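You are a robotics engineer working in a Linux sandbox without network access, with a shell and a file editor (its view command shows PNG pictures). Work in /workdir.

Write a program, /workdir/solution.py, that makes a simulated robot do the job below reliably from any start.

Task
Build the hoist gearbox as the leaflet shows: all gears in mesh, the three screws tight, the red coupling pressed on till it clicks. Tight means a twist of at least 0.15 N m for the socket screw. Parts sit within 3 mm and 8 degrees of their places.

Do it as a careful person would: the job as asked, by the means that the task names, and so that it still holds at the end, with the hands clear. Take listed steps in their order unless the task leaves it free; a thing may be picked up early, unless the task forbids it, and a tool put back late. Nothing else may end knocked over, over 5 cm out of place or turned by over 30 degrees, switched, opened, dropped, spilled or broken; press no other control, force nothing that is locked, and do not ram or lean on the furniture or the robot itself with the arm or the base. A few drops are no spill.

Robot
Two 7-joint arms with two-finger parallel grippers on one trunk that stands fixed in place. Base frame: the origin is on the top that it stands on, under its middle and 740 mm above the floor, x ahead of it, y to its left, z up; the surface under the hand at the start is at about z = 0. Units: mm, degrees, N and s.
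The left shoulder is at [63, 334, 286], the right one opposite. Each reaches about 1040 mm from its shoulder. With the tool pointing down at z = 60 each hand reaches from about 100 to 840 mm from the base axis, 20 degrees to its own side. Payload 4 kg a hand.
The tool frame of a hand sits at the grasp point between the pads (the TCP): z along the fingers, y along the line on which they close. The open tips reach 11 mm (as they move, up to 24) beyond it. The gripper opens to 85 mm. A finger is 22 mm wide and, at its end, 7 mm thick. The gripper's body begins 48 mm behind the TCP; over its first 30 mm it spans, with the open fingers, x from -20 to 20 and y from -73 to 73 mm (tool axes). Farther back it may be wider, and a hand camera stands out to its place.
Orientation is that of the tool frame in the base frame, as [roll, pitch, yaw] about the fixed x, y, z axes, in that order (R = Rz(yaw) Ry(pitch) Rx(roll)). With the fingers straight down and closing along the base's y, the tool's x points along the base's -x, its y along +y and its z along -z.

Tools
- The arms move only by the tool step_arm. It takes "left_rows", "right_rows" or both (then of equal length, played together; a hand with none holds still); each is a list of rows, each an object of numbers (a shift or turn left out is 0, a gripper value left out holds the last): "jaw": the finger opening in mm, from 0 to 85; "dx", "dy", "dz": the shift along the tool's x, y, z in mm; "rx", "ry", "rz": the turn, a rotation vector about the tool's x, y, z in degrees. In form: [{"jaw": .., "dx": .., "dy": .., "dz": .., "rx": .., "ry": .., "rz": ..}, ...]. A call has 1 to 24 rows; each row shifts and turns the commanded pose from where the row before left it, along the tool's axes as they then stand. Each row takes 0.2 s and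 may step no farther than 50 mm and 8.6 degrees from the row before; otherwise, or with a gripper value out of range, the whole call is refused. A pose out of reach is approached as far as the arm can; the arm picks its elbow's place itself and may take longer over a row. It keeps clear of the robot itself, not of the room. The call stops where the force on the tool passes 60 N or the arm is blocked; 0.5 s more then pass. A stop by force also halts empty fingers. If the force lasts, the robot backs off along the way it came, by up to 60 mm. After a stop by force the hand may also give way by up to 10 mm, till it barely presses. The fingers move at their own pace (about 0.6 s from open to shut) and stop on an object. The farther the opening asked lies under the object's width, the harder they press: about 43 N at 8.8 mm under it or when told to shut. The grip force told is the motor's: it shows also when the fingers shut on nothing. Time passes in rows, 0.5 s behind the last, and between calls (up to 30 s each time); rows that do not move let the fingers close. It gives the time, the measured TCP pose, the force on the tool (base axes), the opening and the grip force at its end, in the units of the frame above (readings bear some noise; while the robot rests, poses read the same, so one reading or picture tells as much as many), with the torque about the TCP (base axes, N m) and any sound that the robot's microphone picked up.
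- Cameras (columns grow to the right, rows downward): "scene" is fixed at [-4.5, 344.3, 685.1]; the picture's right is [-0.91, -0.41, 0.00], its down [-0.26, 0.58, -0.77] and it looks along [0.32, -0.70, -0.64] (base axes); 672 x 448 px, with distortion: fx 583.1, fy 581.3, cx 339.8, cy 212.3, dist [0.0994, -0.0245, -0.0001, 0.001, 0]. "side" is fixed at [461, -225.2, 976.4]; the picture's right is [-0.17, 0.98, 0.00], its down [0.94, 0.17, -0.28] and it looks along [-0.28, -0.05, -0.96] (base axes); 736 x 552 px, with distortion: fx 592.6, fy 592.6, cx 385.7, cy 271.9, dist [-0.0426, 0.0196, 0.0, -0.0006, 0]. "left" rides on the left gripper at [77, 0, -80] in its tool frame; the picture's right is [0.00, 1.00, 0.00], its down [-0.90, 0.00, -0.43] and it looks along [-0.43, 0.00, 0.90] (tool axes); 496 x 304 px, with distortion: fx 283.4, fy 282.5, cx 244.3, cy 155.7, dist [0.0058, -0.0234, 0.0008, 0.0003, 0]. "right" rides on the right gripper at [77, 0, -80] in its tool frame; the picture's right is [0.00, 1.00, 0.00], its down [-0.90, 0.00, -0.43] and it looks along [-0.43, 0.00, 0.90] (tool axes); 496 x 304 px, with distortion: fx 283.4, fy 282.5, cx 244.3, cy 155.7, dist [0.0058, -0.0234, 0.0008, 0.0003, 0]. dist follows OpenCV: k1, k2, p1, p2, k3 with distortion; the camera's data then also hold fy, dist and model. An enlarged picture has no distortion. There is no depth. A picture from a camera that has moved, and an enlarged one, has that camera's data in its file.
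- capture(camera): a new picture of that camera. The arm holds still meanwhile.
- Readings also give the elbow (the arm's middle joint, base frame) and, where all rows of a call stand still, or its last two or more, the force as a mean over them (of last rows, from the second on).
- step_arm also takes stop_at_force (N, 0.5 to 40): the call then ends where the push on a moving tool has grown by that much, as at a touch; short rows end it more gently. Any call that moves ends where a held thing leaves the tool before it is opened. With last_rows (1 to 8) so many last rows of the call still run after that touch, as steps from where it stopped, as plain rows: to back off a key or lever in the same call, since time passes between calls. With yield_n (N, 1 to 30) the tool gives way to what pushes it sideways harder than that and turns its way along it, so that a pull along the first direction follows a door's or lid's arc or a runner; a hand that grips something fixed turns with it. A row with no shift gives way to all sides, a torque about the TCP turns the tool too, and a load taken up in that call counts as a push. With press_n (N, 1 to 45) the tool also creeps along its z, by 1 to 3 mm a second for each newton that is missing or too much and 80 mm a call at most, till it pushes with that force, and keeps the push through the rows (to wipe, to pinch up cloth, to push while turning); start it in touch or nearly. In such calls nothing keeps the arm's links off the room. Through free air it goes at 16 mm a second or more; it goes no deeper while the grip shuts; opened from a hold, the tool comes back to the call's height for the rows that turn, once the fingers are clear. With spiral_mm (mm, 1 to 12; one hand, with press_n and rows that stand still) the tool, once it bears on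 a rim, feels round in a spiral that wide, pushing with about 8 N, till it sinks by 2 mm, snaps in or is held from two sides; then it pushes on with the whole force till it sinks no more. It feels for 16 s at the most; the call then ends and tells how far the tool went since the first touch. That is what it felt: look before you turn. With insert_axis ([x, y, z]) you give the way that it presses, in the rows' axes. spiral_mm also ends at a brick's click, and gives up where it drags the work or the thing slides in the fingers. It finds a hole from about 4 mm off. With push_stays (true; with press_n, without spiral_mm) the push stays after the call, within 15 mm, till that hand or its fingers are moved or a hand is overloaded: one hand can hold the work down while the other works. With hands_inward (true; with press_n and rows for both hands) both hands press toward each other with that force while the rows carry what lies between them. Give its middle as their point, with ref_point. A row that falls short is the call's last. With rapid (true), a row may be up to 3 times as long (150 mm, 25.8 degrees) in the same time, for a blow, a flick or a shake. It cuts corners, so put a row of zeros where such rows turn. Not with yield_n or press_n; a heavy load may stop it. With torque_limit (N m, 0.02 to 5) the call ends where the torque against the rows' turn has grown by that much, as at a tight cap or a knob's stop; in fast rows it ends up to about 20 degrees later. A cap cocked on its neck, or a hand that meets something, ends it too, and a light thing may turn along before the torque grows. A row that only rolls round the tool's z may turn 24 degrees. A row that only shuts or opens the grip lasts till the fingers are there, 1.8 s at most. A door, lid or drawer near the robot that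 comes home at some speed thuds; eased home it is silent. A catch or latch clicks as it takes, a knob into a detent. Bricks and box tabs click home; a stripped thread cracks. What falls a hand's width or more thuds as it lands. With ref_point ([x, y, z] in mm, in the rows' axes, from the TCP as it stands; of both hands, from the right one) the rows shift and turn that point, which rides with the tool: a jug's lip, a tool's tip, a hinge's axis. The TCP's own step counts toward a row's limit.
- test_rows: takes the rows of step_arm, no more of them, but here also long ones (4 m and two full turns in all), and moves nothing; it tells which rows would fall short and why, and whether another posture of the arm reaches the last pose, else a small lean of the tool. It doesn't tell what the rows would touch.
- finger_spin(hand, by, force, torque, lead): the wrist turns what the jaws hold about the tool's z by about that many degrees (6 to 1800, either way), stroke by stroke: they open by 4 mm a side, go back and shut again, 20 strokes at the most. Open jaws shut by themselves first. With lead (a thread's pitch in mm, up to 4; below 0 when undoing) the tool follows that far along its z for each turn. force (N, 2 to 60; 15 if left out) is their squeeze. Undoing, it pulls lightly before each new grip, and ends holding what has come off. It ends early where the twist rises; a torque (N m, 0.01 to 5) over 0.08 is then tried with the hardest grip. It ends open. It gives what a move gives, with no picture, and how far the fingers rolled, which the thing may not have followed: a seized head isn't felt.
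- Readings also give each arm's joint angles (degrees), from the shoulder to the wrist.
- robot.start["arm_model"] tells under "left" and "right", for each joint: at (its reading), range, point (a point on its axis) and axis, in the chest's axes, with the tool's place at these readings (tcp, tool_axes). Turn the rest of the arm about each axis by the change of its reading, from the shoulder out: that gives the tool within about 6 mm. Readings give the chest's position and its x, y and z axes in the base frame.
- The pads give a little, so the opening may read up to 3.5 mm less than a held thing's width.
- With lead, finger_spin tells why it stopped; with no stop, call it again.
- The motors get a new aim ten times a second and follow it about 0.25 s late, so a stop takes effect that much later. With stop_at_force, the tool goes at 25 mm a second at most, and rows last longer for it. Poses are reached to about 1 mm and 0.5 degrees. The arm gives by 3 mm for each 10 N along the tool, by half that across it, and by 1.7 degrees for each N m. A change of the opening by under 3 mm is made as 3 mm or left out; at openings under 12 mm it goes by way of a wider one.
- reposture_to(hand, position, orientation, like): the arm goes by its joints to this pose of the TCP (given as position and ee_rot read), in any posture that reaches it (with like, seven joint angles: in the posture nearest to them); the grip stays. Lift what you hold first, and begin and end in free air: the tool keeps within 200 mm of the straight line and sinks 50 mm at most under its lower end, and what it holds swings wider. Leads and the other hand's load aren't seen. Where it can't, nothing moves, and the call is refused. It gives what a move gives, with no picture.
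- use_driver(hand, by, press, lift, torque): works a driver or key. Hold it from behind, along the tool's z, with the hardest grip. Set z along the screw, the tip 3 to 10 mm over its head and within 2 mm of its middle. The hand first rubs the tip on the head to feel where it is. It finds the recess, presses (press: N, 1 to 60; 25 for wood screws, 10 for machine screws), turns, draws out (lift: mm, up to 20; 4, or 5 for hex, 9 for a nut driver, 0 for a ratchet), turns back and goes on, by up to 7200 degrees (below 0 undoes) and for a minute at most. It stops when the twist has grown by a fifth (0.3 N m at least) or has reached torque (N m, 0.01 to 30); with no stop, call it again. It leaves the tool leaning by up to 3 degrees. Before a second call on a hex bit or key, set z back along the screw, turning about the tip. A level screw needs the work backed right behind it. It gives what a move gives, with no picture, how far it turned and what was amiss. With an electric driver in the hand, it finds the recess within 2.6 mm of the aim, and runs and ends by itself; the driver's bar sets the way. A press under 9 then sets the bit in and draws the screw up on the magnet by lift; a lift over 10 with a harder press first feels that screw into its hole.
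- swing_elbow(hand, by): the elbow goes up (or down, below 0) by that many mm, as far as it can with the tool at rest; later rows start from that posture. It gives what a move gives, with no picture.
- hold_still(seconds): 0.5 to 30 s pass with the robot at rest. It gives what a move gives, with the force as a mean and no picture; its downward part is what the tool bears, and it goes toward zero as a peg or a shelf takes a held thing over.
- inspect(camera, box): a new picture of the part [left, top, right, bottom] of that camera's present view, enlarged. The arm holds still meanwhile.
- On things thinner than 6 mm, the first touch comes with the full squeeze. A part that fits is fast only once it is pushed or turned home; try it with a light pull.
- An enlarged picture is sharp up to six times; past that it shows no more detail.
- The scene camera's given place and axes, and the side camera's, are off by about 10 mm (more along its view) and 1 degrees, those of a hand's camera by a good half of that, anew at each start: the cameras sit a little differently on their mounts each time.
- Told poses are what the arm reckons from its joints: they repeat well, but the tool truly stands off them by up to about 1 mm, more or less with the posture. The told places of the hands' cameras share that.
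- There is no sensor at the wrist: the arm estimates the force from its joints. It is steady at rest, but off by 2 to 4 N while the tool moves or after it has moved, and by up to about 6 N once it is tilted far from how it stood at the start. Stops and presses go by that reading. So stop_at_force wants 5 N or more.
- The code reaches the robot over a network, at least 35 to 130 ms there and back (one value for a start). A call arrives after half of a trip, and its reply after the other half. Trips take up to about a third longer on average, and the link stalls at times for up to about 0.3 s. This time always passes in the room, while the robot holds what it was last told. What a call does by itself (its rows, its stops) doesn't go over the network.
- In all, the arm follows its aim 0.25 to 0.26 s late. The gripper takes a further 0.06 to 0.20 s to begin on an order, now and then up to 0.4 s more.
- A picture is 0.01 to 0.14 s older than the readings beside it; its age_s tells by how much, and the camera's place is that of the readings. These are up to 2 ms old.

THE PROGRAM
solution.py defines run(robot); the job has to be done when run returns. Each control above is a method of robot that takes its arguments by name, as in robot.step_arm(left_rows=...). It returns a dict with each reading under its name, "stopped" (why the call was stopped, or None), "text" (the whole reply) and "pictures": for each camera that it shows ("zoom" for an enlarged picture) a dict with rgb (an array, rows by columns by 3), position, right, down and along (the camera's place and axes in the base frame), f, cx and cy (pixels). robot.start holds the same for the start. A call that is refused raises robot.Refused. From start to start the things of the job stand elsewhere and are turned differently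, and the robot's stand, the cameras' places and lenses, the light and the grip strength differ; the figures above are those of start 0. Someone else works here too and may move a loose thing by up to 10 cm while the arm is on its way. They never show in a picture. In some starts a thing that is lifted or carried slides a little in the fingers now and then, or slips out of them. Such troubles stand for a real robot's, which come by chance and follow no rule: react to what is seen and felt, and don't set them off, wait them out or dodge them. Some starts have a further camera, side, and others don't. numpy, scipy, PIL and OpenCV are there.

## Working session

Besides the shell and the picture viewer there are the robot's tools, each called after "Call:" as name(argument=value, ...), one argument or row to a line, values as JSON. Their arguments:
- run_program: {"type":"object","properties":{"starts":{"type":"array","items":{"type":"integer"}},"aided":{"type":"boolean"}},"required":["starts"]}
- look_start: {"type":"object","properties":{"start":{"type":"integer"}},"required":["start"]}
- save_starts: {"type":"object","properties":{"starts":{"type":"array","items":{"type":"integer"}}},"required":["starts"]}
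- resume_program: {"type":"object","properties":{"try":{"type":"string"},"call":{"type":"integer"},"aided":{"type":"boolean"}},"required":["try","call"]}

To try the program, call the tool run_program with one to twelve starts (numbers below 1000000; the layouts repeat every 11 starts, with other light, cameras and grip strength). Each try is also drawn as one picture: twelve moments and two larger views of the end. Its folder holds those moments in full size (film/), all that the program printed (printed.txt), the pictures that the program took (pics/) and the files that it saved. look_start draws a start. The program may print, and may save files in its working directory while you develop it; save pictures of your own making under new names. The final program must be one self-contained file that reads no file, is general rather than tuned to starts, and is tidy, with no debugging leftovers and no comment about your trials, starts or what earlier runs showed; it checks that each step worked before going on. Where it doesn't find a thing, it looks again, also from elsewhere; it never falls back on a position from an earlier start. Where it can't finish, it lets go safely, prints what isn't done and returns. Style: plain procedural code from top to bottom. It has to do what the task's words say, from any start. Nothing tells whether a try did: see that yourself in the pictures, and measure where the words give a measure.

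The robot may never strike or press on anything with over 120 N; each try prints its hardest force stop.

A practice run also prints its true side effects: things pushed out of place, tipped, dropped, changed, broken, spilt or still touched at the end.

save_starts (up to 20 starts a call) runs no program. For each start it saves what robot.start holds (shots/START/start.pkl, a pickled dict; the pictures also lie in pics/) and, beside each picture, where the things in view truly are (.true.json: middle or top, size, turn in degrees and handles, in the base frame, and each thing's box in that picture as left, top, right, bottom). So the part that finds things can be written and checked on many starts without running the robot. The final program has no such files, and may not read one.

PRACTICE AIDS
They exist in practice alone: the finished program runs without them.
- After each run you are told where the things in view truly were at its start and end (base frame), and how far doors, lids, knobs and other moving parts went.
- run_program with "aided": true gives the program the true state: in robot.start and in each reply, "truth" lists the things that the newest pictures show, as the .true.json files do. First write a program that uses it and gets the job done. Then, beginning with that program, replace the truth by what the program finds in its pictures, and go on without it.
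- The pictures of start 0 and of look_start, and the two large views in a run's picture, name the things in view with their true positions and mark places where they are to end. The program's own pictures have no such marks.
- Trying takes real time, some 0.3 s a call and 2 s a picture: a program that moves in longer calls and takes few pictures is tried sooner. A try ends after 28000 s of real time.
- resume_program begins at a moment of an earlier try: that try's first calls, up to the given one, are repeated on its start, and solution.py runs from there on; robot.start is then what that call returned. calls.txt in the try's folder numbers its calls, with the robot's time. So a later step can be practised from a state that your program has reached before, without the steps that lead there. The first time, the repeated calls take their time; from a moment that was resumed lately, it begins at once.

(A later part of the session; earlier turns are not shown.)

```bash
cd /workdir && cat runs/040_start58/log.txt | cut -c1-220 | head -200
```

```text
[7 t12] examine housing 1 0.18 [ 411.64 -486.64  -33.13] 56.70 True
[8 t12] examine housing 2 0.20 [ 394.55 -464.63    6.  ] 116.95 True
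[12 t20] examine housing 4 0.69 [254.76 -87.84 -12.92] 0.77 True
[28 t49] calibrated 8 [  6.72   2.22 -10.11  -0.44  -0.66   0.52] [254.64 -90.13   0.  ] 0.07 0.32
[31 t51] examine planet 14 1.00 [ 106.01 -130.3    -0.19] 3.09 True
[32 t51] examine screw 15 0.88 [ 394.76 -115.32   10.09] -0.00 True
[33 t51] examine bush 16 0.89 [ 212.29 -237.31    0.02] -0.00 True
[34 t51] examine bush 17 0.81 [ 173.65 -243.29   -0.06] 0.00 True
[37 t57] examine planet 19 1.00 [ 143.37 -301.64   -0.24] 5.21 True
[38 t57] examine coupling 20 0.73 [ 274.13 -440.16   -0.22] 46.64 True
[39 t57] examine sun 21 0.84 [  68.44 -457.93   -0.14] -4.23 True
[40 t57] examine bush 22 0.84 [ 256.85 -353.94   -0.02] 0.00 True
[43 t63] examine bush 24 0.86 [ 208.65 -317.49    0.05] 0.00 True
[46 t67] examine planet 26 1.00 [ 125.03 -205.87   -0.22] -12.18 True
[47 t67] examine screw 27 0.18 [ 132.89 -202.95    9.99] 0.00 True
[50 t70] examine screw 29 0.29 [ 103.44 -127.03    9.99] 0.00 True
[51 t70] examine screw 30 0.19 [ 122.85 -199.24   10.  ] -0.00 True
[58 t85] examine screw 32 0.73 [394.91 -35.2   10.  ] 0.00 True
[59 t85] examine screw 33 0.14 [ 110.71 -122.82   10.  ] -0.00 True
[65 t96] examine cover 35 0.77 [ 389.85 -270.11   -0.26] -0.03 True
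[66 t96] examine screw 36 0.83 [394.55 -75.1   10.05] -0.00 True
[69 t100] examine ring 38 1.00 [ 400.46 -484.53   -0.69] -3.58 True
[69 t100] CHECKPOINT survey call 69
[72 t105] examine bush 39 0.94 [ 256.48 -354.74    0.39] -0.00 True
[75 t110] grip bush lean 10.00 twist -2.76 off [ 0.02 -0.22 -0.43] [ 0.12 -0.13 -0.55] 15.60
[79 t119] push 8 False [ 323.19 -386.22    0.3 ] [0.0, -1.3, 6.6]
[85 t125] examine bush 40 0.94 [ 323.06 -386.34    0.24] -0.02 True
[88 t129] grip bush lean 0.00 twist 2.09 off [-0.41 -0.28 -0.01] [-0.33 -0.39  0.09] 15.60
[91 t135] in hand bush 41 0.94 [-0.3   0.23 -0.01] [-0.02  0.05 -0.  ]
[97 t143] over [0.34 0.14 0.15] [ 0.11  0.15 -0.12]
[98 t146] push 8 False [254.24 -90.53  16.55] [-1.4, -1.6, 3.2]
[102 t150] seated bush 42 0.95 [-0.02 -0.03  1.15] [ 0.06 -0.17 49.88]
[106 t156] push 30 True [254.5 -89.7  56.6] [1.2, 0.1, 4.4]
[106 t156] pressed bush 0.30
[108 t157] seated bush 43 0.97 [ 0.07 -0.06  0.15] [ 0.04 -0.08 49.88]
[108 t157] CHECKPOINT bush1 call 108
[111 t160] examine bush 44 0.96 [ 211.58 -237.44    0.3 ] -0.00 True
[114 t164] grip bush lean 20.00 twist -1.33 off [ 0.06  0.08 -0.49] [ 0.05  0.16 -0.38] 15.20
[118 t174] push 8 False [ 324.32 -385.97   -0.09] [2.3, -1.2, 6.4]
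[124 t181] examine bush 45 0.94 [ 324.88 -386.13    0.2 ] -40.13 True
[127 t185] grip bush lean 0.00 twist 1.85 off [ 0.08 -0.25  0.05] [ 0.17 -0.26  0.05] 15.20
[130 t191] in hand bush 46 0.92 [-0.14  0.1  -0.  ] [0.06 0.13 0.  ]
[132 t194] over [-0.   -0.22  0.61] [0.06 0.02 0.17]
[133 t196] push 8 False [288.19 -90.01  16.01] [-2.1, -3.2, 3.1]
[136 t199] seated bush 47 0.98 [ 0.02 -0.06  0.99] [ 0.11 -0.1  10.17]
[136 t199] CHECKPOINT bush2 call 136
[139 t202] examine bush 48 0.97 [ 208.31 -317.79    0.25] -0.00 True
[142 t206] grip bush lean 20.00 twist -4.51 off [-0.08  0.11  0.05] [-0.02  0.11 -0.08] 16.10
[146 t216] push 8 False [ 324.19 -386.59    0.09] [-0.3, -2.0, 6.6]
[151 t222] examine bush 49 0.92 [ 324.3  -386.55    0.27] -10.10 True
[154 t226] grip bush lean 0.00 twist 2.00 off [-0.14  0.38  0.02] [-0.04  0.36  0.02] 16.10
[157 t232] in hand bush 50 0.97 [-0.45  0.41 -0.  ] [-0.06  0.16 -0.  ]
[160 t237] over [-0.16 -0.22  0.48] [0.   0.25 0.1 ]
[161 t239] push 8 False [237.89 -61.33  16.28] [0.3, -1.1, 3.1]
[164 t242] seated bush 51 0.95 [ 0.12 -0.04  0.49] [ 0.06 -0.1  80.1 ]
[164 t242] CHECKPOINT bush3 call 164
[166 t244] examine bush 52 0.91 [ 173.14 -243.29    0.22] 0.00 True
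[169 t248] grip bush lean 28.00 twist 2.47 off [ 0.07 -0.32  0.9 ] [-0.04 -0.03  0.95] 16.10
[173 t259] push 8 False [ 324.2  -386.18    0.48] [-0.4, -1.1, 6.8]
[179 t266] examine bush 53 0.93 [ 324.18 -386.25    0.31] -49.95 True
[182 t270] grip bush lean 0.00 twist 2.08 off [-0.33  0.92  0.06] [-0.18  0.59 -0.04] 16.10
[185 t275] in hand bush 54 0.95 [-0.61  0.   -0.  ] [0.02 0.1  0.  ]
[189 t281] over [-0.34 -0.02  0.72] [ 0.    0.15 -0.05]
[190 t284] push 8 False [ 237.56 -119.9    16.02] [2.2, 0.2, 3.9]
[193 t286] seated bush 55 0.95 [ 0.22 -0.2   0.01] [ 0.07 -0.08  9.95]
[193 t286] CHECKPOINT bush4 call 193
[196 t292] examine ring 56 0.97 [ 400.23 -483.38   -0.34] -3.52 True
[199 t296] grip ring lean 0.00 twist -0.61 off [0.21 0.07 0.76] [0.07 0.04 0.56] 12.00
[202 t303] in hand ring 57 0.89 [ 0.68 -0.12  0.34] [-0.24  0.19  0.77]
[204 t307] over [ 0.15  0.08 -0.08] [ 0.25 -0.15 -0.19]
[205 t308] push 8 False [255.05 -89.89  16.12] [0.2, 0.4, -2.4]
[208 t311] seated ring 58 0.84 [ 0.08 -0.07 -1.27] [ 0.2   0.34 75.84]
[208 t311] CHECKPOINT ring1 call 208
[210 t313] examine planet 59 1.00 [ 106.36 -130.8    -0.05] 3.05 True
[213 t318] grip planet lean 10.00 twist 4.13 off [-0.55  0.77 -0.62] [-0.5   0.75 -0.93] 41.60
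[217 t330] push 8 False [ 328.31 -402.36   -0.14] [0.5, -0.5, 5.8]
[222 t336] examine planet 60 1.00 [ 328.09 -402.51   -0.18] -90.21 True
[226 t342] grip planet lean 0.00 twist 2.94 off [ 0.3  -0.08  0.28] [ 0.16  0.26 -0.02] 41.60
[229 t348] in hand planet 61 0.97 [ 0.27  0.35 -0.07] [-0.06  0.    0.22]
[233 t355] over [-0.18 -0.05 -0.21] [-0.47  0.01  0.05]
[234 t357] push 8 False [288.2  -89.88  29.49] [0.4, -1.0, 7.7]
[236 t359] push 12 True [288.16 -89.61  26.39] [-1.3, -1.2, 4.0]
[239 t362] seated planet 62 1.00 [ 0.37 -0.56  0.46] [  0.12  -0.03 -39.73]
[242 t368] push 30 True [288.2 -89.7  55.9] [1.5, -1.9, 5.3]
[242 t368] pressed planet 0.04
[244 t369] seated planet 63 1.00 [-0.06 -0.64  0.39] [  0.02  -0.12 -39.62]
[244 t369] CHECKPOINT planet1 call 244
[246 t373] examine planet 64 1.00 [ 124.64 -206.54   -0.08] -12.15 True
[249 t378] grip planet lean 28.00 twist 3.39 off [ 0.42 -0.36 -0.13] [ 0.24 -0.09 -0.25] 41.60
[253 t389] push 8 False [ 329.02 -402.89   -0.09] [0.3, -0.8, 2.8]
[258 t396] examine planet 65 1.00 [ 329.06 -403.15   -0.11] -89.70 True
[261 t400] grip planet lean 0.00 twist 3.52 off [ 0.3  -0.22 -0.35] [ 0.4  -0.24 -0.45] 41.60
[264 t406] in hand planet 66 0.98 [0.45 0.07 0.02] [-0.03  0.09  0.07]
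[267 t411] over [ 0.06 -0.13 -1.43] [-0.06  0.11  0.3 ]
[268 t412] push 8 False [238.46 -60.93  29.87] [1.5, -0.1, 7.5]
[270 t414] push 12 True [238.02 -60.61  28.27] [1.5, 0.0, 2.4]
[273 t417] seated planet 67 0.99 [ 0.52 -0.3  11.69] [ -0.12   0.08 -15.34]
[276 t424] push 30 True [238.9 -61.4  56.4] [1.3, -1.6, 2.9]
[276 t424] pressed planet 0.54
[278 t426] seated planet 68 0.97 [0.7  0.33 0.12] [  0.02   0.04 -15.68]
[278 t426] CHECKPOINT planet2 call 278
[281 t431] examine planet 69 0.99 [ 142.62 -303.27    0.03] 5.22 True
[284 t436] grip planet lean 36.00 twist 4.94 off [-0.46 -0.25 -0.67] [-0.05 -0.44 -0.24] 41.60
[288 t446] push 8 False [ 328.52 -401.39   -0.09] [0.1, -1.5, 3.3]
[293 t452] examine planet 70 1.00 [ 329.97 -401.44   -0.17] -29.82 True
[296 t457] grip planet lean 0.00 twist 3.01 off [ 0.94 -0.03 -1.  ] [ 0.39 -0.22 -0.7 ] 41.60
[299 t463] in hand planet 71 1.00 [ 0.62  0.05 -0.08] [0.05 0.03 0.07]
[304 t470] over [ 0.16  0.13 -0.68] [ 0.07 -0.12  0.08]
[305 t471] push 8 False [ 238.19 -119.61   29.72] [1.2, -1.9, 7.9]
[307 t473] push 12 False [ 238.13 -119.44   26.62] [1.1, -2.8, 15.9]
[311 t477] seated planet 72 0.98 [ 0.14 -0.15 11.06] [ 0.06 -0.12 32.34]
[314 t483] push 30 True [ 238.1 -119.8   56.1] [1.3, -1.1, 2.4]
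[314 t483] pressed planet 0.24
[316 t484] seated planet 73 1.00 [ 0.25 -0.17  0.3 ] [-0.04  0.06 32.59]
[316 t484] CHECKPOINT planet3 call 316
[316 t484] sun phases [-0.95  2.38 -1.36]
[318 t490] examine sun 74 0.90 [  68.57 -457.66   -0.15] -3.95 True
[321 t496] grip sun lean 28.00 twist 1.78 off [-0.26 -0.14  0.01] [-0.31 -0.14 -0.07] 13.60
[325 t506] push 8 False [ 328.14 -402.     -0.35] [1.5, -1.4, 4.9]
[330 t512] examine sun 75 0.87 [ 328.06 -401.87   -0.13] 59.99 True
[333 t518] grip sun lean 0.00 twist -4.88 off [-0.1   0.17 -0.25] [-0.07  0.27 -0.35] 13.60
[336 t523] in hand sun 76 0.84 [-0.23  0.44 -0.09] [ 0.01  0.04 -0.07]
[338 t526] over [-0.13 -0.04  0.06] [ 0.26 -0.03  0.09]
[339 t528] push 8 True [254.45 -90.    30.86] [0.6, -1.9, 0.6]
[340 t531] push 38 False [255.12 -89.8   15.46] [-3.3, -7.5, 35.6]
[344 t536] seated sun 77 0.83 [ 0.21 -0.14 -1.32] [ -0.07  -0.24 138.03]
[344 t536] CHECKPOINT sun1 call 344
[346 t538] examine cover 78 0.74 [ 389.4  -270.07   -0.12] 0.08 True
[350 t545] grip cover lean 0.00 twist 49.79 off [-0.25  0.03  0.53] [-0.35 -0.15  0.53] 38.00
[353 t551] in hand cover 79 0.38 [ 1.89 -2.41 -0.04] [ 0.22 -0.25 -5.76]
[353 t551] RETRY it has slid in the fingers
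[360 t566] push 8 True [ 389.5  -269.83  -13.22] [-0.7, -1.3, -1.4]
[366 t572] examine cover 81 0.81 [ 389.47 -270.22    0.13] 18.41 True
[367 t572] examine coupling 82 0.59 [ 274.31 -441.29   -0.11] 48.81 True
[375 t585] examine screw 86 0.28 [ 321.67 -209.75   10.01] 0.00 False
[380 t590] examine screw 89 0.75 [395.46 -35.43  10.02] 0.00 True
[384 t593] examine screw 91 0.79 [394.79 -75.08  10.04] 0.00 True
[385 t593] examine screw 92 0.75 [ 394.81 -115.38   10.02] -0.00 True
[387 t595] identify cover 93 [ 389.47 -270.22   27.23] [('cover', 0.8, 1), ('cover', 0.43, 14), ('cover', 0.42, 16), ('cover', 0.39, 14)]
[389 t629] measured cover 94 0.87 [ 389.52 -270.29    0.36] 18.41 0.00
[391 t640] examine cover 95 0.75 [ 389.47 -269.94    0.38] 18.41 True
[394 t645] grip cover lean 0.00 twist -51.90 off [ 0.15 -0.32  0.74] [ 0.07 -0.12  0.44] 37.30
[397 t650] in hand cover 96 0.75 [-0.19  0.28  0.05] [ 0.05  0.28 -0.42]
[399 t654] over [-0.3  -0.04  0.14] [-0.06  0.02  0.37]
[401 t661] push 8 False [254.55 -90.18  16.24] [1.9, -0.1, 0.1]
[404 t664] seated cover 97 0.65 [ 0.07  0.32 -0.86] [ 0.08 -0.06 65.27]
[404 t664] CHECKPOINT cover1 call 404
[407 t669] examine screw 98 0.89 [394.42 -35.18  10.12] 0.00 True
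[411 t674] grip screw lean 0.00 twist -1.36 off [-0.64 -0.01 -0.09] [-0.5  -0.03 -0.09] 12.90
[414 t678] in hand screw 99 0.85 [-0.74  0.14  0.  ] [-0.    0.07  0.  ]
[417 t682] over [-0.04  0.16  0.15] [-0.11  0.06 -0.17]
[418 t683] push 8 True [295.77 -17.93  32.15] [1.0, 1.2, 0.7]
[419 t687] wiggle 0.50 [296.07 -17.93  32.12] [-0.5, 0.2, 7.0]
[420 t688] push 8 True [296.14 -17.83  32.11] [1.2, 0.7, 1.1]
[421 t692] wiggle 1.00 [295.81 -18.09  32.12] [0.5, -0.7, 6.0]
[422 t693] push 8 True [295.81 -18.19  32.12] [0.5, -0.2, 1.5]
[423 t697] wiggle 1.50 [296.45 -17.89  32.11] [-0.3, 0.8, 4.8]
[424 t698] push 8 True [295.97 -18.21  32.13] [0.3, -1.0, 0.9]
[425 t702] wiggle 2.00 [297.14 -17.96  32.  ] [1.5, 0.2, 6.4]
[426 t703] push 8 True [296.17 -18.61  32.03] [1.9, -0.1, -1.4]
[427 t707] wiggle 3.00 [296.93 -16.45  32.7 ] [1.2, 0.3, 5.4]
[428 t708] push 8 True [296.46 -18.2   32.73] [0.1, -1.4, -0.1]
[428 t708] RETRY it does not go in
[433 t717] push 8 False [393.46 -34.58   4.89] [0.0, -0.6, 4.6]
[440 t723] examine screw 101 0.75 [393.59 -34.84  10.05] 0.00 True
[441 t723] examine screw 102 0.79 [394.9  -75.3   10.08] -0.00 True
[442 t723] examine screw 103 0.91 [ 394.91 -115.33   10.  ] -0.00 True
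[446 t730] examine coupling 105 0.75 [ 273.94 -440.13   -0.25] 46.73 True
[449 t738] identify screw 106 [393.59 -34.84  22.05] [('screw', 0.93, 3), ('screw~1', 0.8, 15), ('screw~1', 0.71, 15), ('screw', 0.71, 25)]
[451 t750] measured screw 107 0.84 [393.69 -34.7   10.01] 5.01 0.00
[453 t756] examine screw 108 0.96 [393.73 -34.93  10.  ] 5.01 True
[456 t761] grip screw lean 0.00 twist 23.21 off [ 0.29  0.78 -0.91] [ 0.2   0.82 -0.91] 13.10
[459 t764] in hand screw 109 0.80 [-0.08  0.03 -0.  ] [0.05 0.05 0.  ]
[461 t767] over [ 0.1  -0.12  0.23] [-0.14  0.25  0.14]
[462 t768] push 8 True [295.91 -18.11  31.93] [2.0, -0.1, 2.1]
[463 t772] wiggle 0.50 [296.54 -18.08  31.97] [1.8, -0.1, 7.8]
[464 t773] push 8 True [296.64 -18.    31.89] [1.5, -1.0, 1.6]
[465 t777] wiggle 1.00 [295.85 -17.7   31.9 ] [3.2, -0.5, 5.3]
[466 t778] push 8 True [295.75 -17.52  31.91] [3.1, -0.8, 1.1]
[467 t782] wiggle 1.50 [296.85 -18.7   31.8 ] [2.4, -0.8, 5.6]
[468 t783] push 8 True [296.65 -19.02  31.81] [2.4, -0.4, -0.7]
[469 t787] wiggle 2.00 [295.99 -17.31  31.8 ] [3.1, -1.3, 6.3]
[470 t788] push 8 True [295.6  -17.62  31.8 ] [2.1, 1.0, -1.9]
[471 t792] wiggle 3.00 [297.84 -16.43  31.74] [1.3, -0.2, 5.0]
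[472 t793] push 8 True [296.49 -17.91  31.7 ] [0.6, -2.4, -1.4]
[472 t793] RETRY it does not go in
[479 t805] push 8 False [394.71 -34.41   3.05] [1.7, 0.1, 3.4]
[485 t810] examine screw 111 0.73 [394.32 -34.95  10.07] -0.00 True
[486 t810] examine screw 112 0.73 [394.91 -75.37  10.06] -0.00 True
[487 t810] examine screw 113 0.87 [ 394.89 -115.45   10.01] -0.00 True
[490 t816] examine coupling 115 0.74 [ 273.89 -440.38   -0.21] 46.79 True
[492 t823] identify screw 116 [394.32 -34.95  22.07] [('screw', 0.84, 1), ('screw~1', 0.66, 13), ('screw~1', 0.63, 15), ('screw', 0.62, 31)]
[494 t834] measured screw 117 0.88 [394.73 -34.54  10.01] 0.14 0.00
[499 t850] examine screw 118 0.94 [394.2  -34.98  10.03] 0.14 True
[502 t854] grip screw lean 0.00 twist 18.46 off [ 0.81  0.31 -0.48] [ 0.81  0.31 -0.38] 12.90
[505 t857] in hand screw 119 0.77 [-0.28 -0.08  0.  ] [0.01 0.09 0.  ]
[507 t860] over [-0.12  0.19  0.63] [ 0.09 -0.04  0.03]
[508 t862] push 8 True [296.19 -17.8   31.93] [0.4, -1.2, 2.5]
[509 t866] wiggle 0.50 [296.49 -17.7   31.93] [0.1, -2.2, 7.0]
[510 t867] push 8 True [296.53 -17.64  31.92] [1.4, -1.2, 1.4]
```

```bash
cd /workdir && cat src/a_shapes.py src/b_motion.py
```

```text
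"""Builds the hoist gearbox with the right arm and its hand camera. Units: mm, degrees, N."""
import contextlib
import itertools

import cv2
import numpy as np
from scipy.optimize import least_squares
from scipy.spatial.transform import Rotation

UP = np.array([0.0, 0.0, 1.0])
LEVEL = np.eye(3)
S = {}  # what is known so far: readings, camera correction, housing, parts


class Failed(Exception):
    """A step that cannot be done."""


class Retry(Exception):
    """A try that went wrong and may be made again."""


# ---------------------------------------------------------------- geometry

def turn(vector):
    return Rotation.from_rotvec(vector, degrees=True).as_matrix()


def turn_of(R):
    return Rotation.from_matrix(R).as_rotvec(degrees=True)


def yawed(angle):
    return turn(UP * angle)


def heading(angle):
    return np.array([np.cos(np.radians(angle)), np.sin(np.radians(angle)), 0.0])


def bearing(v):
    return np.degrees(np.arctan2(v[1], v[0]))


def wrap(angle, period=360.0):
    return (angle + period / 2) % period - period / 2


def flat(v):
    return np.hypot(v[..., 0], v[..., 1])


def joined(outer, inner):
    """A pose given in the frame of another pose, in that one's frame."""
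    return outer[0] + outer[1] @ inner[0], outer[1] @ inner[1]


def inverse(pose):
    return -pose[0] @ pose[1], pose[1].T


def unit(v):
    return v / np.linalg.norm(v)


def tilt(R):
    return np.degrees(np.arccos(np.clip(R[2, 2], -1, 1)))


# ---------------------------------------------------------------- shapes of the parts
# An outline is an array of rows [point, tangent] in a part's frame, whose origin is the middle of its foot.

def circle(radius, z, middle=(0, 0, 0)):
    a = np.linspace(0, 2 * np.pi, int(16 + 2 * radius), endpoint=False)
    return np.stack([middle[0] + radius * np.cos(a), middle[1] + radius * np.sin(a), z + 0 * a,
                     -np.sin(a), np.cos(a), 0 * a], 1)


def line(a, b, count):
    a, b = np.array(a, float), np.array(b, float)
    points = a + (b - a) * (np.arange(count)[:, None] + 0.5) / count
    return np.hstack([points, np.tile((b - a) / np.linalg.norm(b - a), (count, 1))])


def moved(outline, p, R):
    return np.hstack([outline[:, :3] @ R.T + p, outline[:, 3:] @ R.T])


def repeated(outline, count, start=0.0):
    return np.vstack([moved(outline, 0, yawed(start + 360 * i / count)) for i in range(count)])


def chain(corners, z, count):
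    return np.vstack([line((*a, z), (*b, z), count) for a, b in zip(corners, corners[1:])])


def teeth(count, z, flank):
    """A gear's top outline; flank lists (radius, half thickness) from a tooth's root to its tip."""
    corners = [(r, -w) for r, w in flank] + flank[::-1]
    corners.append((yawed(360 / count) @ [flank[0][0], -flank[0][1], 0])[:2])
    return repeated(chain(corners, z, 1), count)


def circles(profile, middle=(0, 0, 0)):
    return np.vstack([circle(radius, z, middle) for radius, z in profile])


def posts(circle_radius, start, radius, top):
    return [(*circle_radius * heading(start + angle)[:2], 0, radius, top) for angle in (0, 120, 240)]


PIN_CIRCLE, SCREW_CIRCLE = 33.75, 82.9
FLOOR, PIN_TOP, BOSS_TOP, LUG_TOP, COUPLING_SEAT, SHAFT_TOP = 16.0, 33.2, 24.0, 32.0, 76.0, 92.2
RACK = 10.0  # the height of a screw's foot in the rack
SCREW_ASIDE = 6.5  # how far the pads' middle is from a screw's axis
PIN = circles([(3.8, PIN_TOP), (5.0, 32.0)])
BOSS = circles([(4.05, 23.1), (4.95, BOSS_TOP), (10.2, BOSS_TOP), (11.0, 23.1)], (SCREW_CIRCLE, 0, 0))
LUG = circles([(4.5, 15.1), (5.4, 16.0), (10.2, 16.0), (11.0, 15.2)], (SCREW_CIRCLE, 0, 0))
LIP = circles([(64.1, 21.0), (66.0, 20.8), (71.0, FLOOR)])
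DOG = chain([(5.6, -4), (13.6, -4), (13.6, 4), (5.6, 4), (5.6, -4)], 28.6, 4)
GREY = ((-0.25, -0.28, -9), (0.22, 0.2, 9))

# edges: the outline that a picture shows; rounds: cylinders (radius, from z, to z) that hide edges and show side lines.
# solids: rings (x, y, inner radius, outer radius, top) to keep clear of.
# pitch: the turn after which the part looks the same; 0 stands for a round part.
# skin: circles on its surface; tone: limits of their log red/green, green/blue and brightness.
# hint: the score in a wide view that is worth a close look; proof: the agreement needed in that.
# width: between the jaws; grip: the finger tips' height over its foot; press: the opening and height for pushing on it.
# spare: how much higher they may be, where that is little.
# sides: the first bearing of a grip and the step to the next; aside: where the pads' middle goes, if not on the axis.
KINDS = {
    'housing': dict(
        edges=np.vstack([PIN, repeated(moved(PIN, [PIN_CIRCLE, 0, 0], LEVEL), 3), repeated(BOSS, 3, 60)]), rounds=[],
        solids=[(0, 0, 0, 71, FLOOR), (0, 0, 62.6, 67, 21), (0, 0, 0, 5, PIN_TOP), *posts(PIN_CIRCLE, 0, 5, PIN_TOP),
                *posts(SCREW_CIRCLE, 60, 11, BOSS_TOP), *posts(83.5, 0, 9, 12.5), *posts(80, 0, 12, 5.5),
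                *posts(91.5, 4.3, 6, 5.5), *posts(91.5, -4.3, 6, 5.5)],
        pitch=120, radius=72, height=34, skin=[(50, FLOOR)], tone=((-0.17, -0.19, -9), GREY[1]), hint=0.3, proof=0.5),
    'cover': dict(
        edges=np.vstack([circles([(7.5, 53.3), (8.4, 54.2), (18.2, 54.2), (19.1, 53.3), (70.3, 32)]), repeated(LUG, 3)]),
        rounds=[(19.1, 32.0, 53.3), (70.8, 0.0, 31.2)],
        solids=[(0, 0, 0, 71, 32), (0, 0, 0, 19.1, 54.2), *posts(SCREW_CIRCLE, 0, 11, 16)],
        pitch=120, radius=71, height=54.2, skin=[(45, 32)], tone=((-2, -2, -9), (0.05, -0.05, 9)), hint=0.42, proof=0.45,
        count=1, width=38.2, grip=35, sides=(60, 120), press=(20, 54.2)),
    'ring': dict(
        edges=np.vstack([teeth(42, 18, [(55.74, 2.75), (53.07, 1.72), (50.6, 0.84)]), circle(62.25, 18)]), rounds=[],
        solids=[(0, 0, 50.6, 62.3, 18)],
        pitch=360 / 42, radius=62.3, height=18, skin=[(59, 18)], tone=GREY, hint=0.33, proof=0.5,
        count=1, width=12.4, grip=6.5, sides=(90, 360 / 42), aside=[(0, 56.07), (0, -56.07)]),
    'planet': dict(
        edges=np.vstack([teeth(15, 16, [(15.75, 2.0), (18.4, 1.75), (21.1, 0.72)]), circle(8.15, 16)]), rounds=[],
        solids=[(0, 0, 0, 21.1, 16)],
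        pitch=24, radius=21.1, height=16, skin=[(12, 16)], tone=GREY, hint=0.42, proof=0.5,
        count=3, width=41.9, grip=8, sides=(90, 12), press=(19, 16)),
    'coupling': dict(
        edges=np.vstack([circles([(14.6, 21.1), (15.0, 20.4), (15.0, 0.7)]), repeated(DOG, 3)]),
        rounds=[(15.0, 0.7, 20.4)], solids=[(0, 0, 0, 15, 29)],
        pitch=120, radius=15, height=29, skin=[(11, 21)], tone=((0.35, -9, -9), (9, 0.4, 9)), hint=0.35, proof=0.4,
        count=1, width=30, grip=5, press=(0, 29)),
    'sun': dict(
        edges=np.vstack([teeth(12, 16, [(12.04, 2.0), (14.75, 1.73), (17.3, 0.74)]),
                         circles([(5.8, 76.2), (7.0, 75.0), (10.3, 24.2), (11.5, 22.9)])]),
        rounds=[(7.0, 24.2, 75.0), (11.5, 16.0, 22.9)], solids=[(0, 0, 0, 17.3, 24), (0, 0, 0, 7, 76.2)],
        pitch=30, radius=17.3, height=76.2, skin=[(4, 76), (7, 50), (12, 16)], tone=GREY, hint=0.3, proof=0.5,
        count=1, width=14, grip=25, press=(26, 16)),
    'screw': dict(
        edges=circles([(6.25, 24.0), (3.7, 24.1), (6.5, 16.2)]), rounds=[(6.5, 16.2, 23.6), (3.9, 9.0, 16.0)],
        solids=[(0, 0, 0, 6.5, 24)],
        pitch=0, radius=6.5, height=24, skin=[(5, 24), (6, 20)], tone=((-0.3, -0.35, -9), (0.4, 0.45, 0)),
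        hint=0.6, proof=0.5, count=3, width=13, grip=17.5, spare=3, aside=[(SCREW_ASIDE, 0)]),
    'bush': dict(
        edges=circles([(8.0, 15.4), (7.15, 16.3), (6.1, 16.3), (5.25, 15.4), (8.0, 0.8)]), rounds=[(8.0, 0.8, 15.4)],
        solids=[(0, 0, 0, 8, 16.3)],
        pitch=0, radius=8, height=16.3, skin=[(6.6, 16.3), (8, 10), (8, 5)], tone=((0.02, 0.12, -1), (0.6, 2, 1)),
        hint=0.52, proof=0.5, count=4, width=16, grip=4.5, press=(11, 16.3)),
}


def toppled(upright, angle, foot, middle, profile, lines=(), **changes):
    """The shape of a part that has toppled by the angle towards its frame's x, with its foot's middle at this height.
    The frame stands on the table, under the point of the part's axis that is given by middle."""
    body = np.array([-middle * np.sin(np.radians(angle)), 0, foot]), turn([0, angle, 0])
    discs = [(body[0] + z * body[1][:, 2], radius) for radius, low, high in profile
             for z in np.linspace(low + min(radius / 2, 4), high - min(radius / 2, 4), 2 + int((high - low) / radius))]
    rings = [(p[0], 0, 0, radius, p[2] + (radius if angle < 180 else 4)) for p, radius in discs]
    shape = dict(upright, body=body, becomes=upright, rounds=profile, solids=rings, pitch=360, grip=2.5,
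                 sides=(0, 180 if angle < 180 else 10), aside=[(0, 0)],
                 edges=circles([*((radius, z) for radius, *ends in profile for z in ends), *lines]),
                 radius=max(abs(x) + radius for x, _, _, radius, _ in rings), height=max(ring[4] for ring in rings))
    return shape | changes


# body: the pose in the frame of the part that edges, rounds and skin belong to. becomes: its shape after a quarter turn.
# pinch: the x and z of the finger tips for that turn.
LYING_COUPLING = toppled(KINDS['coupling'], 90, 15, 11, [(15, 0.5, 21), (12, 21, 28.6)], [(15, 16.3), (7.3, 0)], pinch=(0, 11))
LYING_SCREW = toppled(KINDS['screw'], 78, 3.6, 16, [(3.9, 1.2, 16), (6.5, 16, 24)], [(3, 0)], pinch=(-2, 10), spare=0)
TOPPLED = dict(
    bush=[toppled(KINDS['bush'], 90, 8, 8.1, [(8, 0.8, 15.4), (7.15, 0, 16.2)], [(5.3, -0.1), (5.3, 16.3)], pitch=180,
                  pinch=(-1.5, 9.7), sides=(0, 90), spare=0)],
    planet=[toppled(KINDS['planet'], 90, 20.8, 8, [(20.5, 0, 16)], pitch=180, pinch=(1.5, 12))],
    sun=[toppled(KINDS['sun'], 99.7, 19.6, 38, [(17, 0, 16), (11.5, 16, 23.6), (7, 23.6, 76)], pinch=(0, 11.5))],
    screw=[LYING_SCREW, toppled(KINDS['screw'], 180, 24, 0, LYING_SCREW['rounds'], [(3, 0)], pitch=0, pinch=(4, 11),
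                                width=7.8, grip=10, becomes=LYING_SCREW)],
    coupling=[LYING_COUPLING, toppled(KINDS['coupling'], 180, 29, 0, [(15, 0.3, 21)], [(7.3, 0)], pitch=0, pinch=(-4, 14),
                                      grip=10, becomes=LYING_COUPLING)])


def body_of(shape):
    return shape.get('body', (np.zeros(3), LEVEL))


def on_side(shape):
    return 'body' in shape and shape['pitch'] > 0


def extent(shape):
    return max(shape['radius'], flat(shape['edges']).max())
# ---------------------------------------------------------------- the hand and the room round it
# side: the bearing of the hand camera from the tool. lean: the tool's tilt about the jaws' closing line,
# above 0 with the camera on top. A part is a dict of its kind, shape, position p and axes R.

WRIST_LENGTH, ELBOW_FOLD = 309.0, 250.0  # TCP to wrist; the least distance of wrist and shoulder


def hand_axes(side, lean=0.0):
    return yawed(side) @ turn([0, -lean, 0]) @ np.diag([1.0, -1.0, -1.0])


def side_of(R):
    return bearing(R[:, 1]) + 90


def tool(hand='right'):
    reading = S['reading']
    return (np.array(reading[hand + '_position'], float),
            Rotation.from_euler('xyz', reading[hand + '_ee_rot'], degrees=True).as_matrix())


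def finger_tip(opening):
    """How far the finger tips reach beyond the TCP."""
    return 24.0 - 57 + np.sqrt(57 ** 2 - (opening / 2 - 5.5) ** 2)


def azimuth(p):
    return bearing(p - S['shoulder'])


def beside_base(radius, around, z):
    return S['shoulder'] * [1, 1, 0] + radius * heading(around) + z * UP


def twist_of(p, R):
    """About the angle of the arm's last joint in this pose."""
    return wrap(side_of(R) - azimuth(p))


def wrist_room(p, R):
    """How much farther the wrist is from the shoulder than the folded elbow allows."""
    return np.linalg.norm(p - WRIST_LENGTH * R[:, 2] - S['shoulder']) - ELBOW_FOLD


def in_reach(p, R):
    """Whether the joints allow the pose, with the wrist and elbow well away from the trunk and the other arm."""
    aside = azimuth(p - WRIST_LENGTH * R[:, 2]) - azimuth(p)
    return wrist_room(p, R) > 6 and abs(twist_of(p, R)) < 130 and (aside < 15 or azimuth(p) + 2 * aside < 100)


def box_points(spans, spacing):
    """Points along the edges of a box."""
    grid = np.stack(np.meshgrid(*(np.linspace(a, b, int(abs(b - a) / spacing) + 2) for a, b in spans)), -1).reshape(-1, 3)
    return grid[np.isclose(grid[:, :, None], spans).any(2).sum(1) >= 2]


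def hand_points(narrow, wide):
    """Points on the hand, in the tool frame, that take in the fingers from the one opening to the other."""
    tip, inner, outer = finger_tip(narrow), narrow / 2, wide / 2
    finger = np.vstack([box_points([(-11, 11), (inner, outer + 7.5), (tip - 11, tip)], 5),
                        box_points([(-11, 11), (inner, outer + 13.5), (tip - 36, tip - 11)], 9),
                        box_points([(-20, 20), (inner, outer + 31), (-78, tip - 36)], 14)])
    return np.vstack([finger, finger * [1, -1, 1], box_points([(-20, 20), (-20, 20), (-55, -48)], 7),
                      box_points([(-56, 40), (-40, 40), (-170, -55)], 16),
                      box_points([(40, 102), (-22, 22), (-112, -76)], 12),
                      box_points([(-36, 36), (-36, 36), (-WRIST_LENGTH, -170)], 30)])


def pose_of(part):
    return part['p'], part['R']


def part_points(shape):
    """Points round a part's foot, in its own frame."""
    return np.vstack([circle(outer, 0, (x, y, 0))[::3, :3] for x, y, _, outer, _ in shape['solids']])


def solids(without=None, doubt=0.0):
    """The known things as upright rings (x, y, inner radius, outer radius, top), the arm's own column first.
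    Loose parts are widened by the doubt, since someone may have moved them."""
    rings = [(*S['shoulder'][:2], 0, 52, 300)]
    for part in S['parts']:
        if part is not without:
            for x, y, inner, outer, top in part['shape']['solids']:
                middle = part['p'] + part['R'] @ [x, y, top]
                extra = 0 if part['home'] else doubt
                rings.append((*middle[:2], inner - extra, outer + extra, middle[2]))
    return np.array(rings)


def clearances(points, rings):
    """Each point's distance from the rings."""
    r = flat(points[:, None, :2] - rings[:, :2])
    sideways = np.maximum(r - rings[:, 3], np.where(rings[:, 2] > 0, rings[:, 2] - r, -np.inf))
    return np.maximum(sideways, points[:, 2:] - rings[:, 4]).min(1)


def hand_clearance(points, rings):
    """The hand's distance from the rings, and from the leaflet that leans back behind the farthest part."""
    return min(clearances(points, rings).min(), (S['far edge'] + 0.5 * points[:, 2] - points[:, 0]).min())


# ---------------------------------------------------------------- moving the arm

def rows_along(start, poses):
    """Rows that lead through the poses, in the steps that the arm takes. Also gives the pose where they end."""
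    rows, (p, R) = [], start
    for p_next, R_next in poses:
        shift, rotation = np.round(R.T @ (p_next - p), 1), np.round(turn_of(R.T @ R_next), 2)
        rows.append(dict(zip(('dx', 'dy', 'dz', 'rx', 'ry', 'rz'), map(float, np.r_[shift, rotation]))))
        p, R = p + R @ shift, R @ turn(rotation)
    return rows, (p, R)


def between(start, end, step, angle=8.0):
    (p0, R0), (p1, R1) = start, end
    rotation = turn_of(R1 @ R0.T)
    count = max(1, int(np.ceil(max(np.linalg.norm(p1 - p0) / step, np.linalg.norm(rotation) / angle))))
    return [(p0 + (p1 - p0) * t, turn(rotation * t) @ R0) for t in np.arange(1, count + 1) / count]


def has_slipped():
    return S['held'] and S['reading']['right_opening'] < S['held']['width'] - 4.5


def play(robot, poses, jaws=(), **options):
    """Runs the right hand through the poses. Gives why it was stopped, or None."""
    for first in range(0, len(poses), 24):
        rows, end = rows_along(S['aim'], poses[first:first + 24])
        for row, jaw in zip(rows, jaws[first:]):
            if jaw is not None:
                row['jaw'] = float(jaw)
        reading = S['reading'] = robot.step_arm(right_rows=rows, **options)
        S['aim'] = tool() if reading['stopped'] or 'press_n' in options else end
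        S['clicked'] |= 'snap' in reading['text'] or 'click' in reading['text']
        note_reply(reading, options)  #dbg
        if has_slipped():
            raise Retry('it slipped out of the fingers')
        if reading['stopped']:
            return reading['stopped']
    return None


def move(robot, p, R=None, step=25.0, **options):
    return play(robot, between(S['aim'], (p, S['aim'][1] if R is None else R), step), **options)


def rise(robot, height, step=15.0):
    return move(robot, S['aim'][0] + height * UP, step=step)


def set_jaws(robot, opening):
    play(robot, [S['aim']], [opening])
    return S['reading']['right_opening']


def swing(start, end, step):
    """Poses that lead straight across, but round the arm's base, so that neither elbow nor last joint meets its limit."""
    r0, r1 = radii = [flat(p - S['shoulder']) for p, _ in (start, end)]
    ends = np.array([np.r_[azimuth(p), p[2], twist_of(p, R), turn_of(yawed(-azimuth(p)) @ R @ hand_axes(twist_of(p, R)).T)]
                     for p, R in (start, end)])
    last_joint = S['reading']['right_joint angles'][6]
    ends[0, 2] = last_joint + wrap(ends[0, 2] - last_joint)
    span = ends[1] - ends[0]
    length = np.linalg.norm([r1 - r0, np.radians(span[0]) * max(radii), span[1]])
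    count = max(1, int(np.ceil(max(length / step, np.linalg.norm([span[0] + span[2], *span[3:]]) / 7.5))))
    poses = [start]
    for t in np.arange(1, count) / count:
        around, z, twist, *tilted = ends[0] + span * t
        whole, done, left = np.array([1, t, 1 - t]) * np.sinc(span[0] / 180 * np.array([1, t, 1 - t]))
        radius = max(min(radii), r0 * r1 * whole / (r0 * done + r1 * left))
        p, R = beside_base(radius, around, z), yawed(around) @ turn(tilted) @ hand_axes(twist)
        while wrist_room(p, R) < 3:
            p = p + 2 * heading(around)
        poses += between(poses[-1], (p, R), min(48, 1.4 * step), 8.4)
    return (poses + between(poses[-1], end, min(48, 1.4 * step), 8.4))[1:]


def cross(robot, p, R, jaws=None):
    """Goes up as far as the things on the way make it needful, and across until the hand is over the pose."""
    held, (p0, R0), opening = S['held'], S['aim'], S['reading']['right_opening']
    hand = hand_points(*sorted([opening, opening if jaws is None else jaws]))
    load = part_points(held['shape']) @ held['in hand'][1].T + held['in hand'][0] if held else hand[:1]
    rings, step = solids(held, 100)[1:], 26 if held else 45
    for height in np.arange(min(p0[2], p[2]), 330, 6):
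        start, end = (np.r_[p0[:2], max(p0[2], height)], R0), (np.r_[p[:2], max(p[2], height)], R)
        clouds = (np.vstack([hand, load]) @ Rq.T + q for q, Rq in [start] + swing(start, end, 15))
        if all(cloud[:, 2].min() > 22 and (not len(rings) or clearances(cloud, rings).min() > 8) for cloud in clouds):
            break
    up = between(S['aim'], start, step / 2)
    check_arrival(play(robot, up + swing(start, end, step), [None] * len(up) + [jaws]), end[0])


def come_down(robot, p, R):
    if S['aim'][0][2] > p[2] + 0.5:
        check_arrival(move(robot, p, R, 5, stop_at_force=14), p)
    if np.linalg.norm(tool()[0] - p) > 2 and not S['held']:
        S['aim'] = tool()
        move(robot, p, R)


def check_arrival(stopped, p):
    if stopped or np.linalg.norm(tool()[0] - p) > 8:
        S['stale'] = True
        raise Retry(f'the hand did not get to its place ({stopped})')


def travel(robot, p, R, jaws=None):
    cross(robot, p, R, jaws)
    come_down(robot, p, R)


def settle(robot, p, R, point, within):
    """Comes down to the pose, and anew until this point of the tool frame is measured near enough to its place."""
    R_aim, wanted, lags = R @ tool()[1].T @ S['aim'][1], p + R @ point, []
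    for _ in range(5):
        lags.append(S['aim'][0] - tool()[0] + (S['aim'][1] - tool()[1]) @ point)
        p_aim = wanted + np.mean(lags[1:] or lags, 0) - R_aim @ point
        play(robot, between(S['aim'], (p_aim + 6 * UP, R_aim), 12) + [(p_aim + z * UP, R_aim) for z in (6, 3, 0)])
        if flat(wanted - tool()[0] - tool()[1] @ point) < within:
            return


def mind_elbow(robot, limit=50):
    """Brings the elbow back over the arm, high up and aside, if it has wandered off or the wrist has flipped over."""
    for radius, z, lean in ((330, 300, 12), (430, 240, 35), (500, 260, 55)):
        joints = S['reading']['right_joint angles']
        if (abs(joints[2]) > limit or abs(joints[4]) > 100) and not S['held']:
            p, R = beside_base(radius, -45, z), hand_axes(-45, lean)
            with contextlib.suppress(Retry):
                travel(robot, p, R)
            if tool()[0][2] > 200:
                with contextlib.suppress(robot.Refused):
                    S['reading'] = robot.reposture_to(
                        hand='right', position=p.tolist(), like=[-45, -5, 0, 114, 0, 59, 0],
                        orientation=Rotation.from_matrix(R).as_euler('xyz', degrees=True).tolist())
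                    note_reply(S['reading'], 'reposture')  #dbg
                    limit = 50
            S['aim'] = tool()


def park_left_arm(robot):
    p, R = tool('left')
    shoulder = np.array(robot.start['arm_model']['left']['point'][0]) * [1, 1, 0]
    around = bearing(p - shoulder)
    poses = [(p, R)]
    for t in np.linspace(0.25, 1, 4):
        goal = shoulder + 330 * heading(around + (30 - around) * t) + 390 * UP
        poses += between(poses[-1], (goal, yawed((30 - around) * t) @ R), 45)
    rows, _ = rows_along(poses[0], poses[1:])
    for first in range(0, len(rows), 24):
        S['reading'] = robot.step_arm(left_rows=rows[first:first + 24])
```

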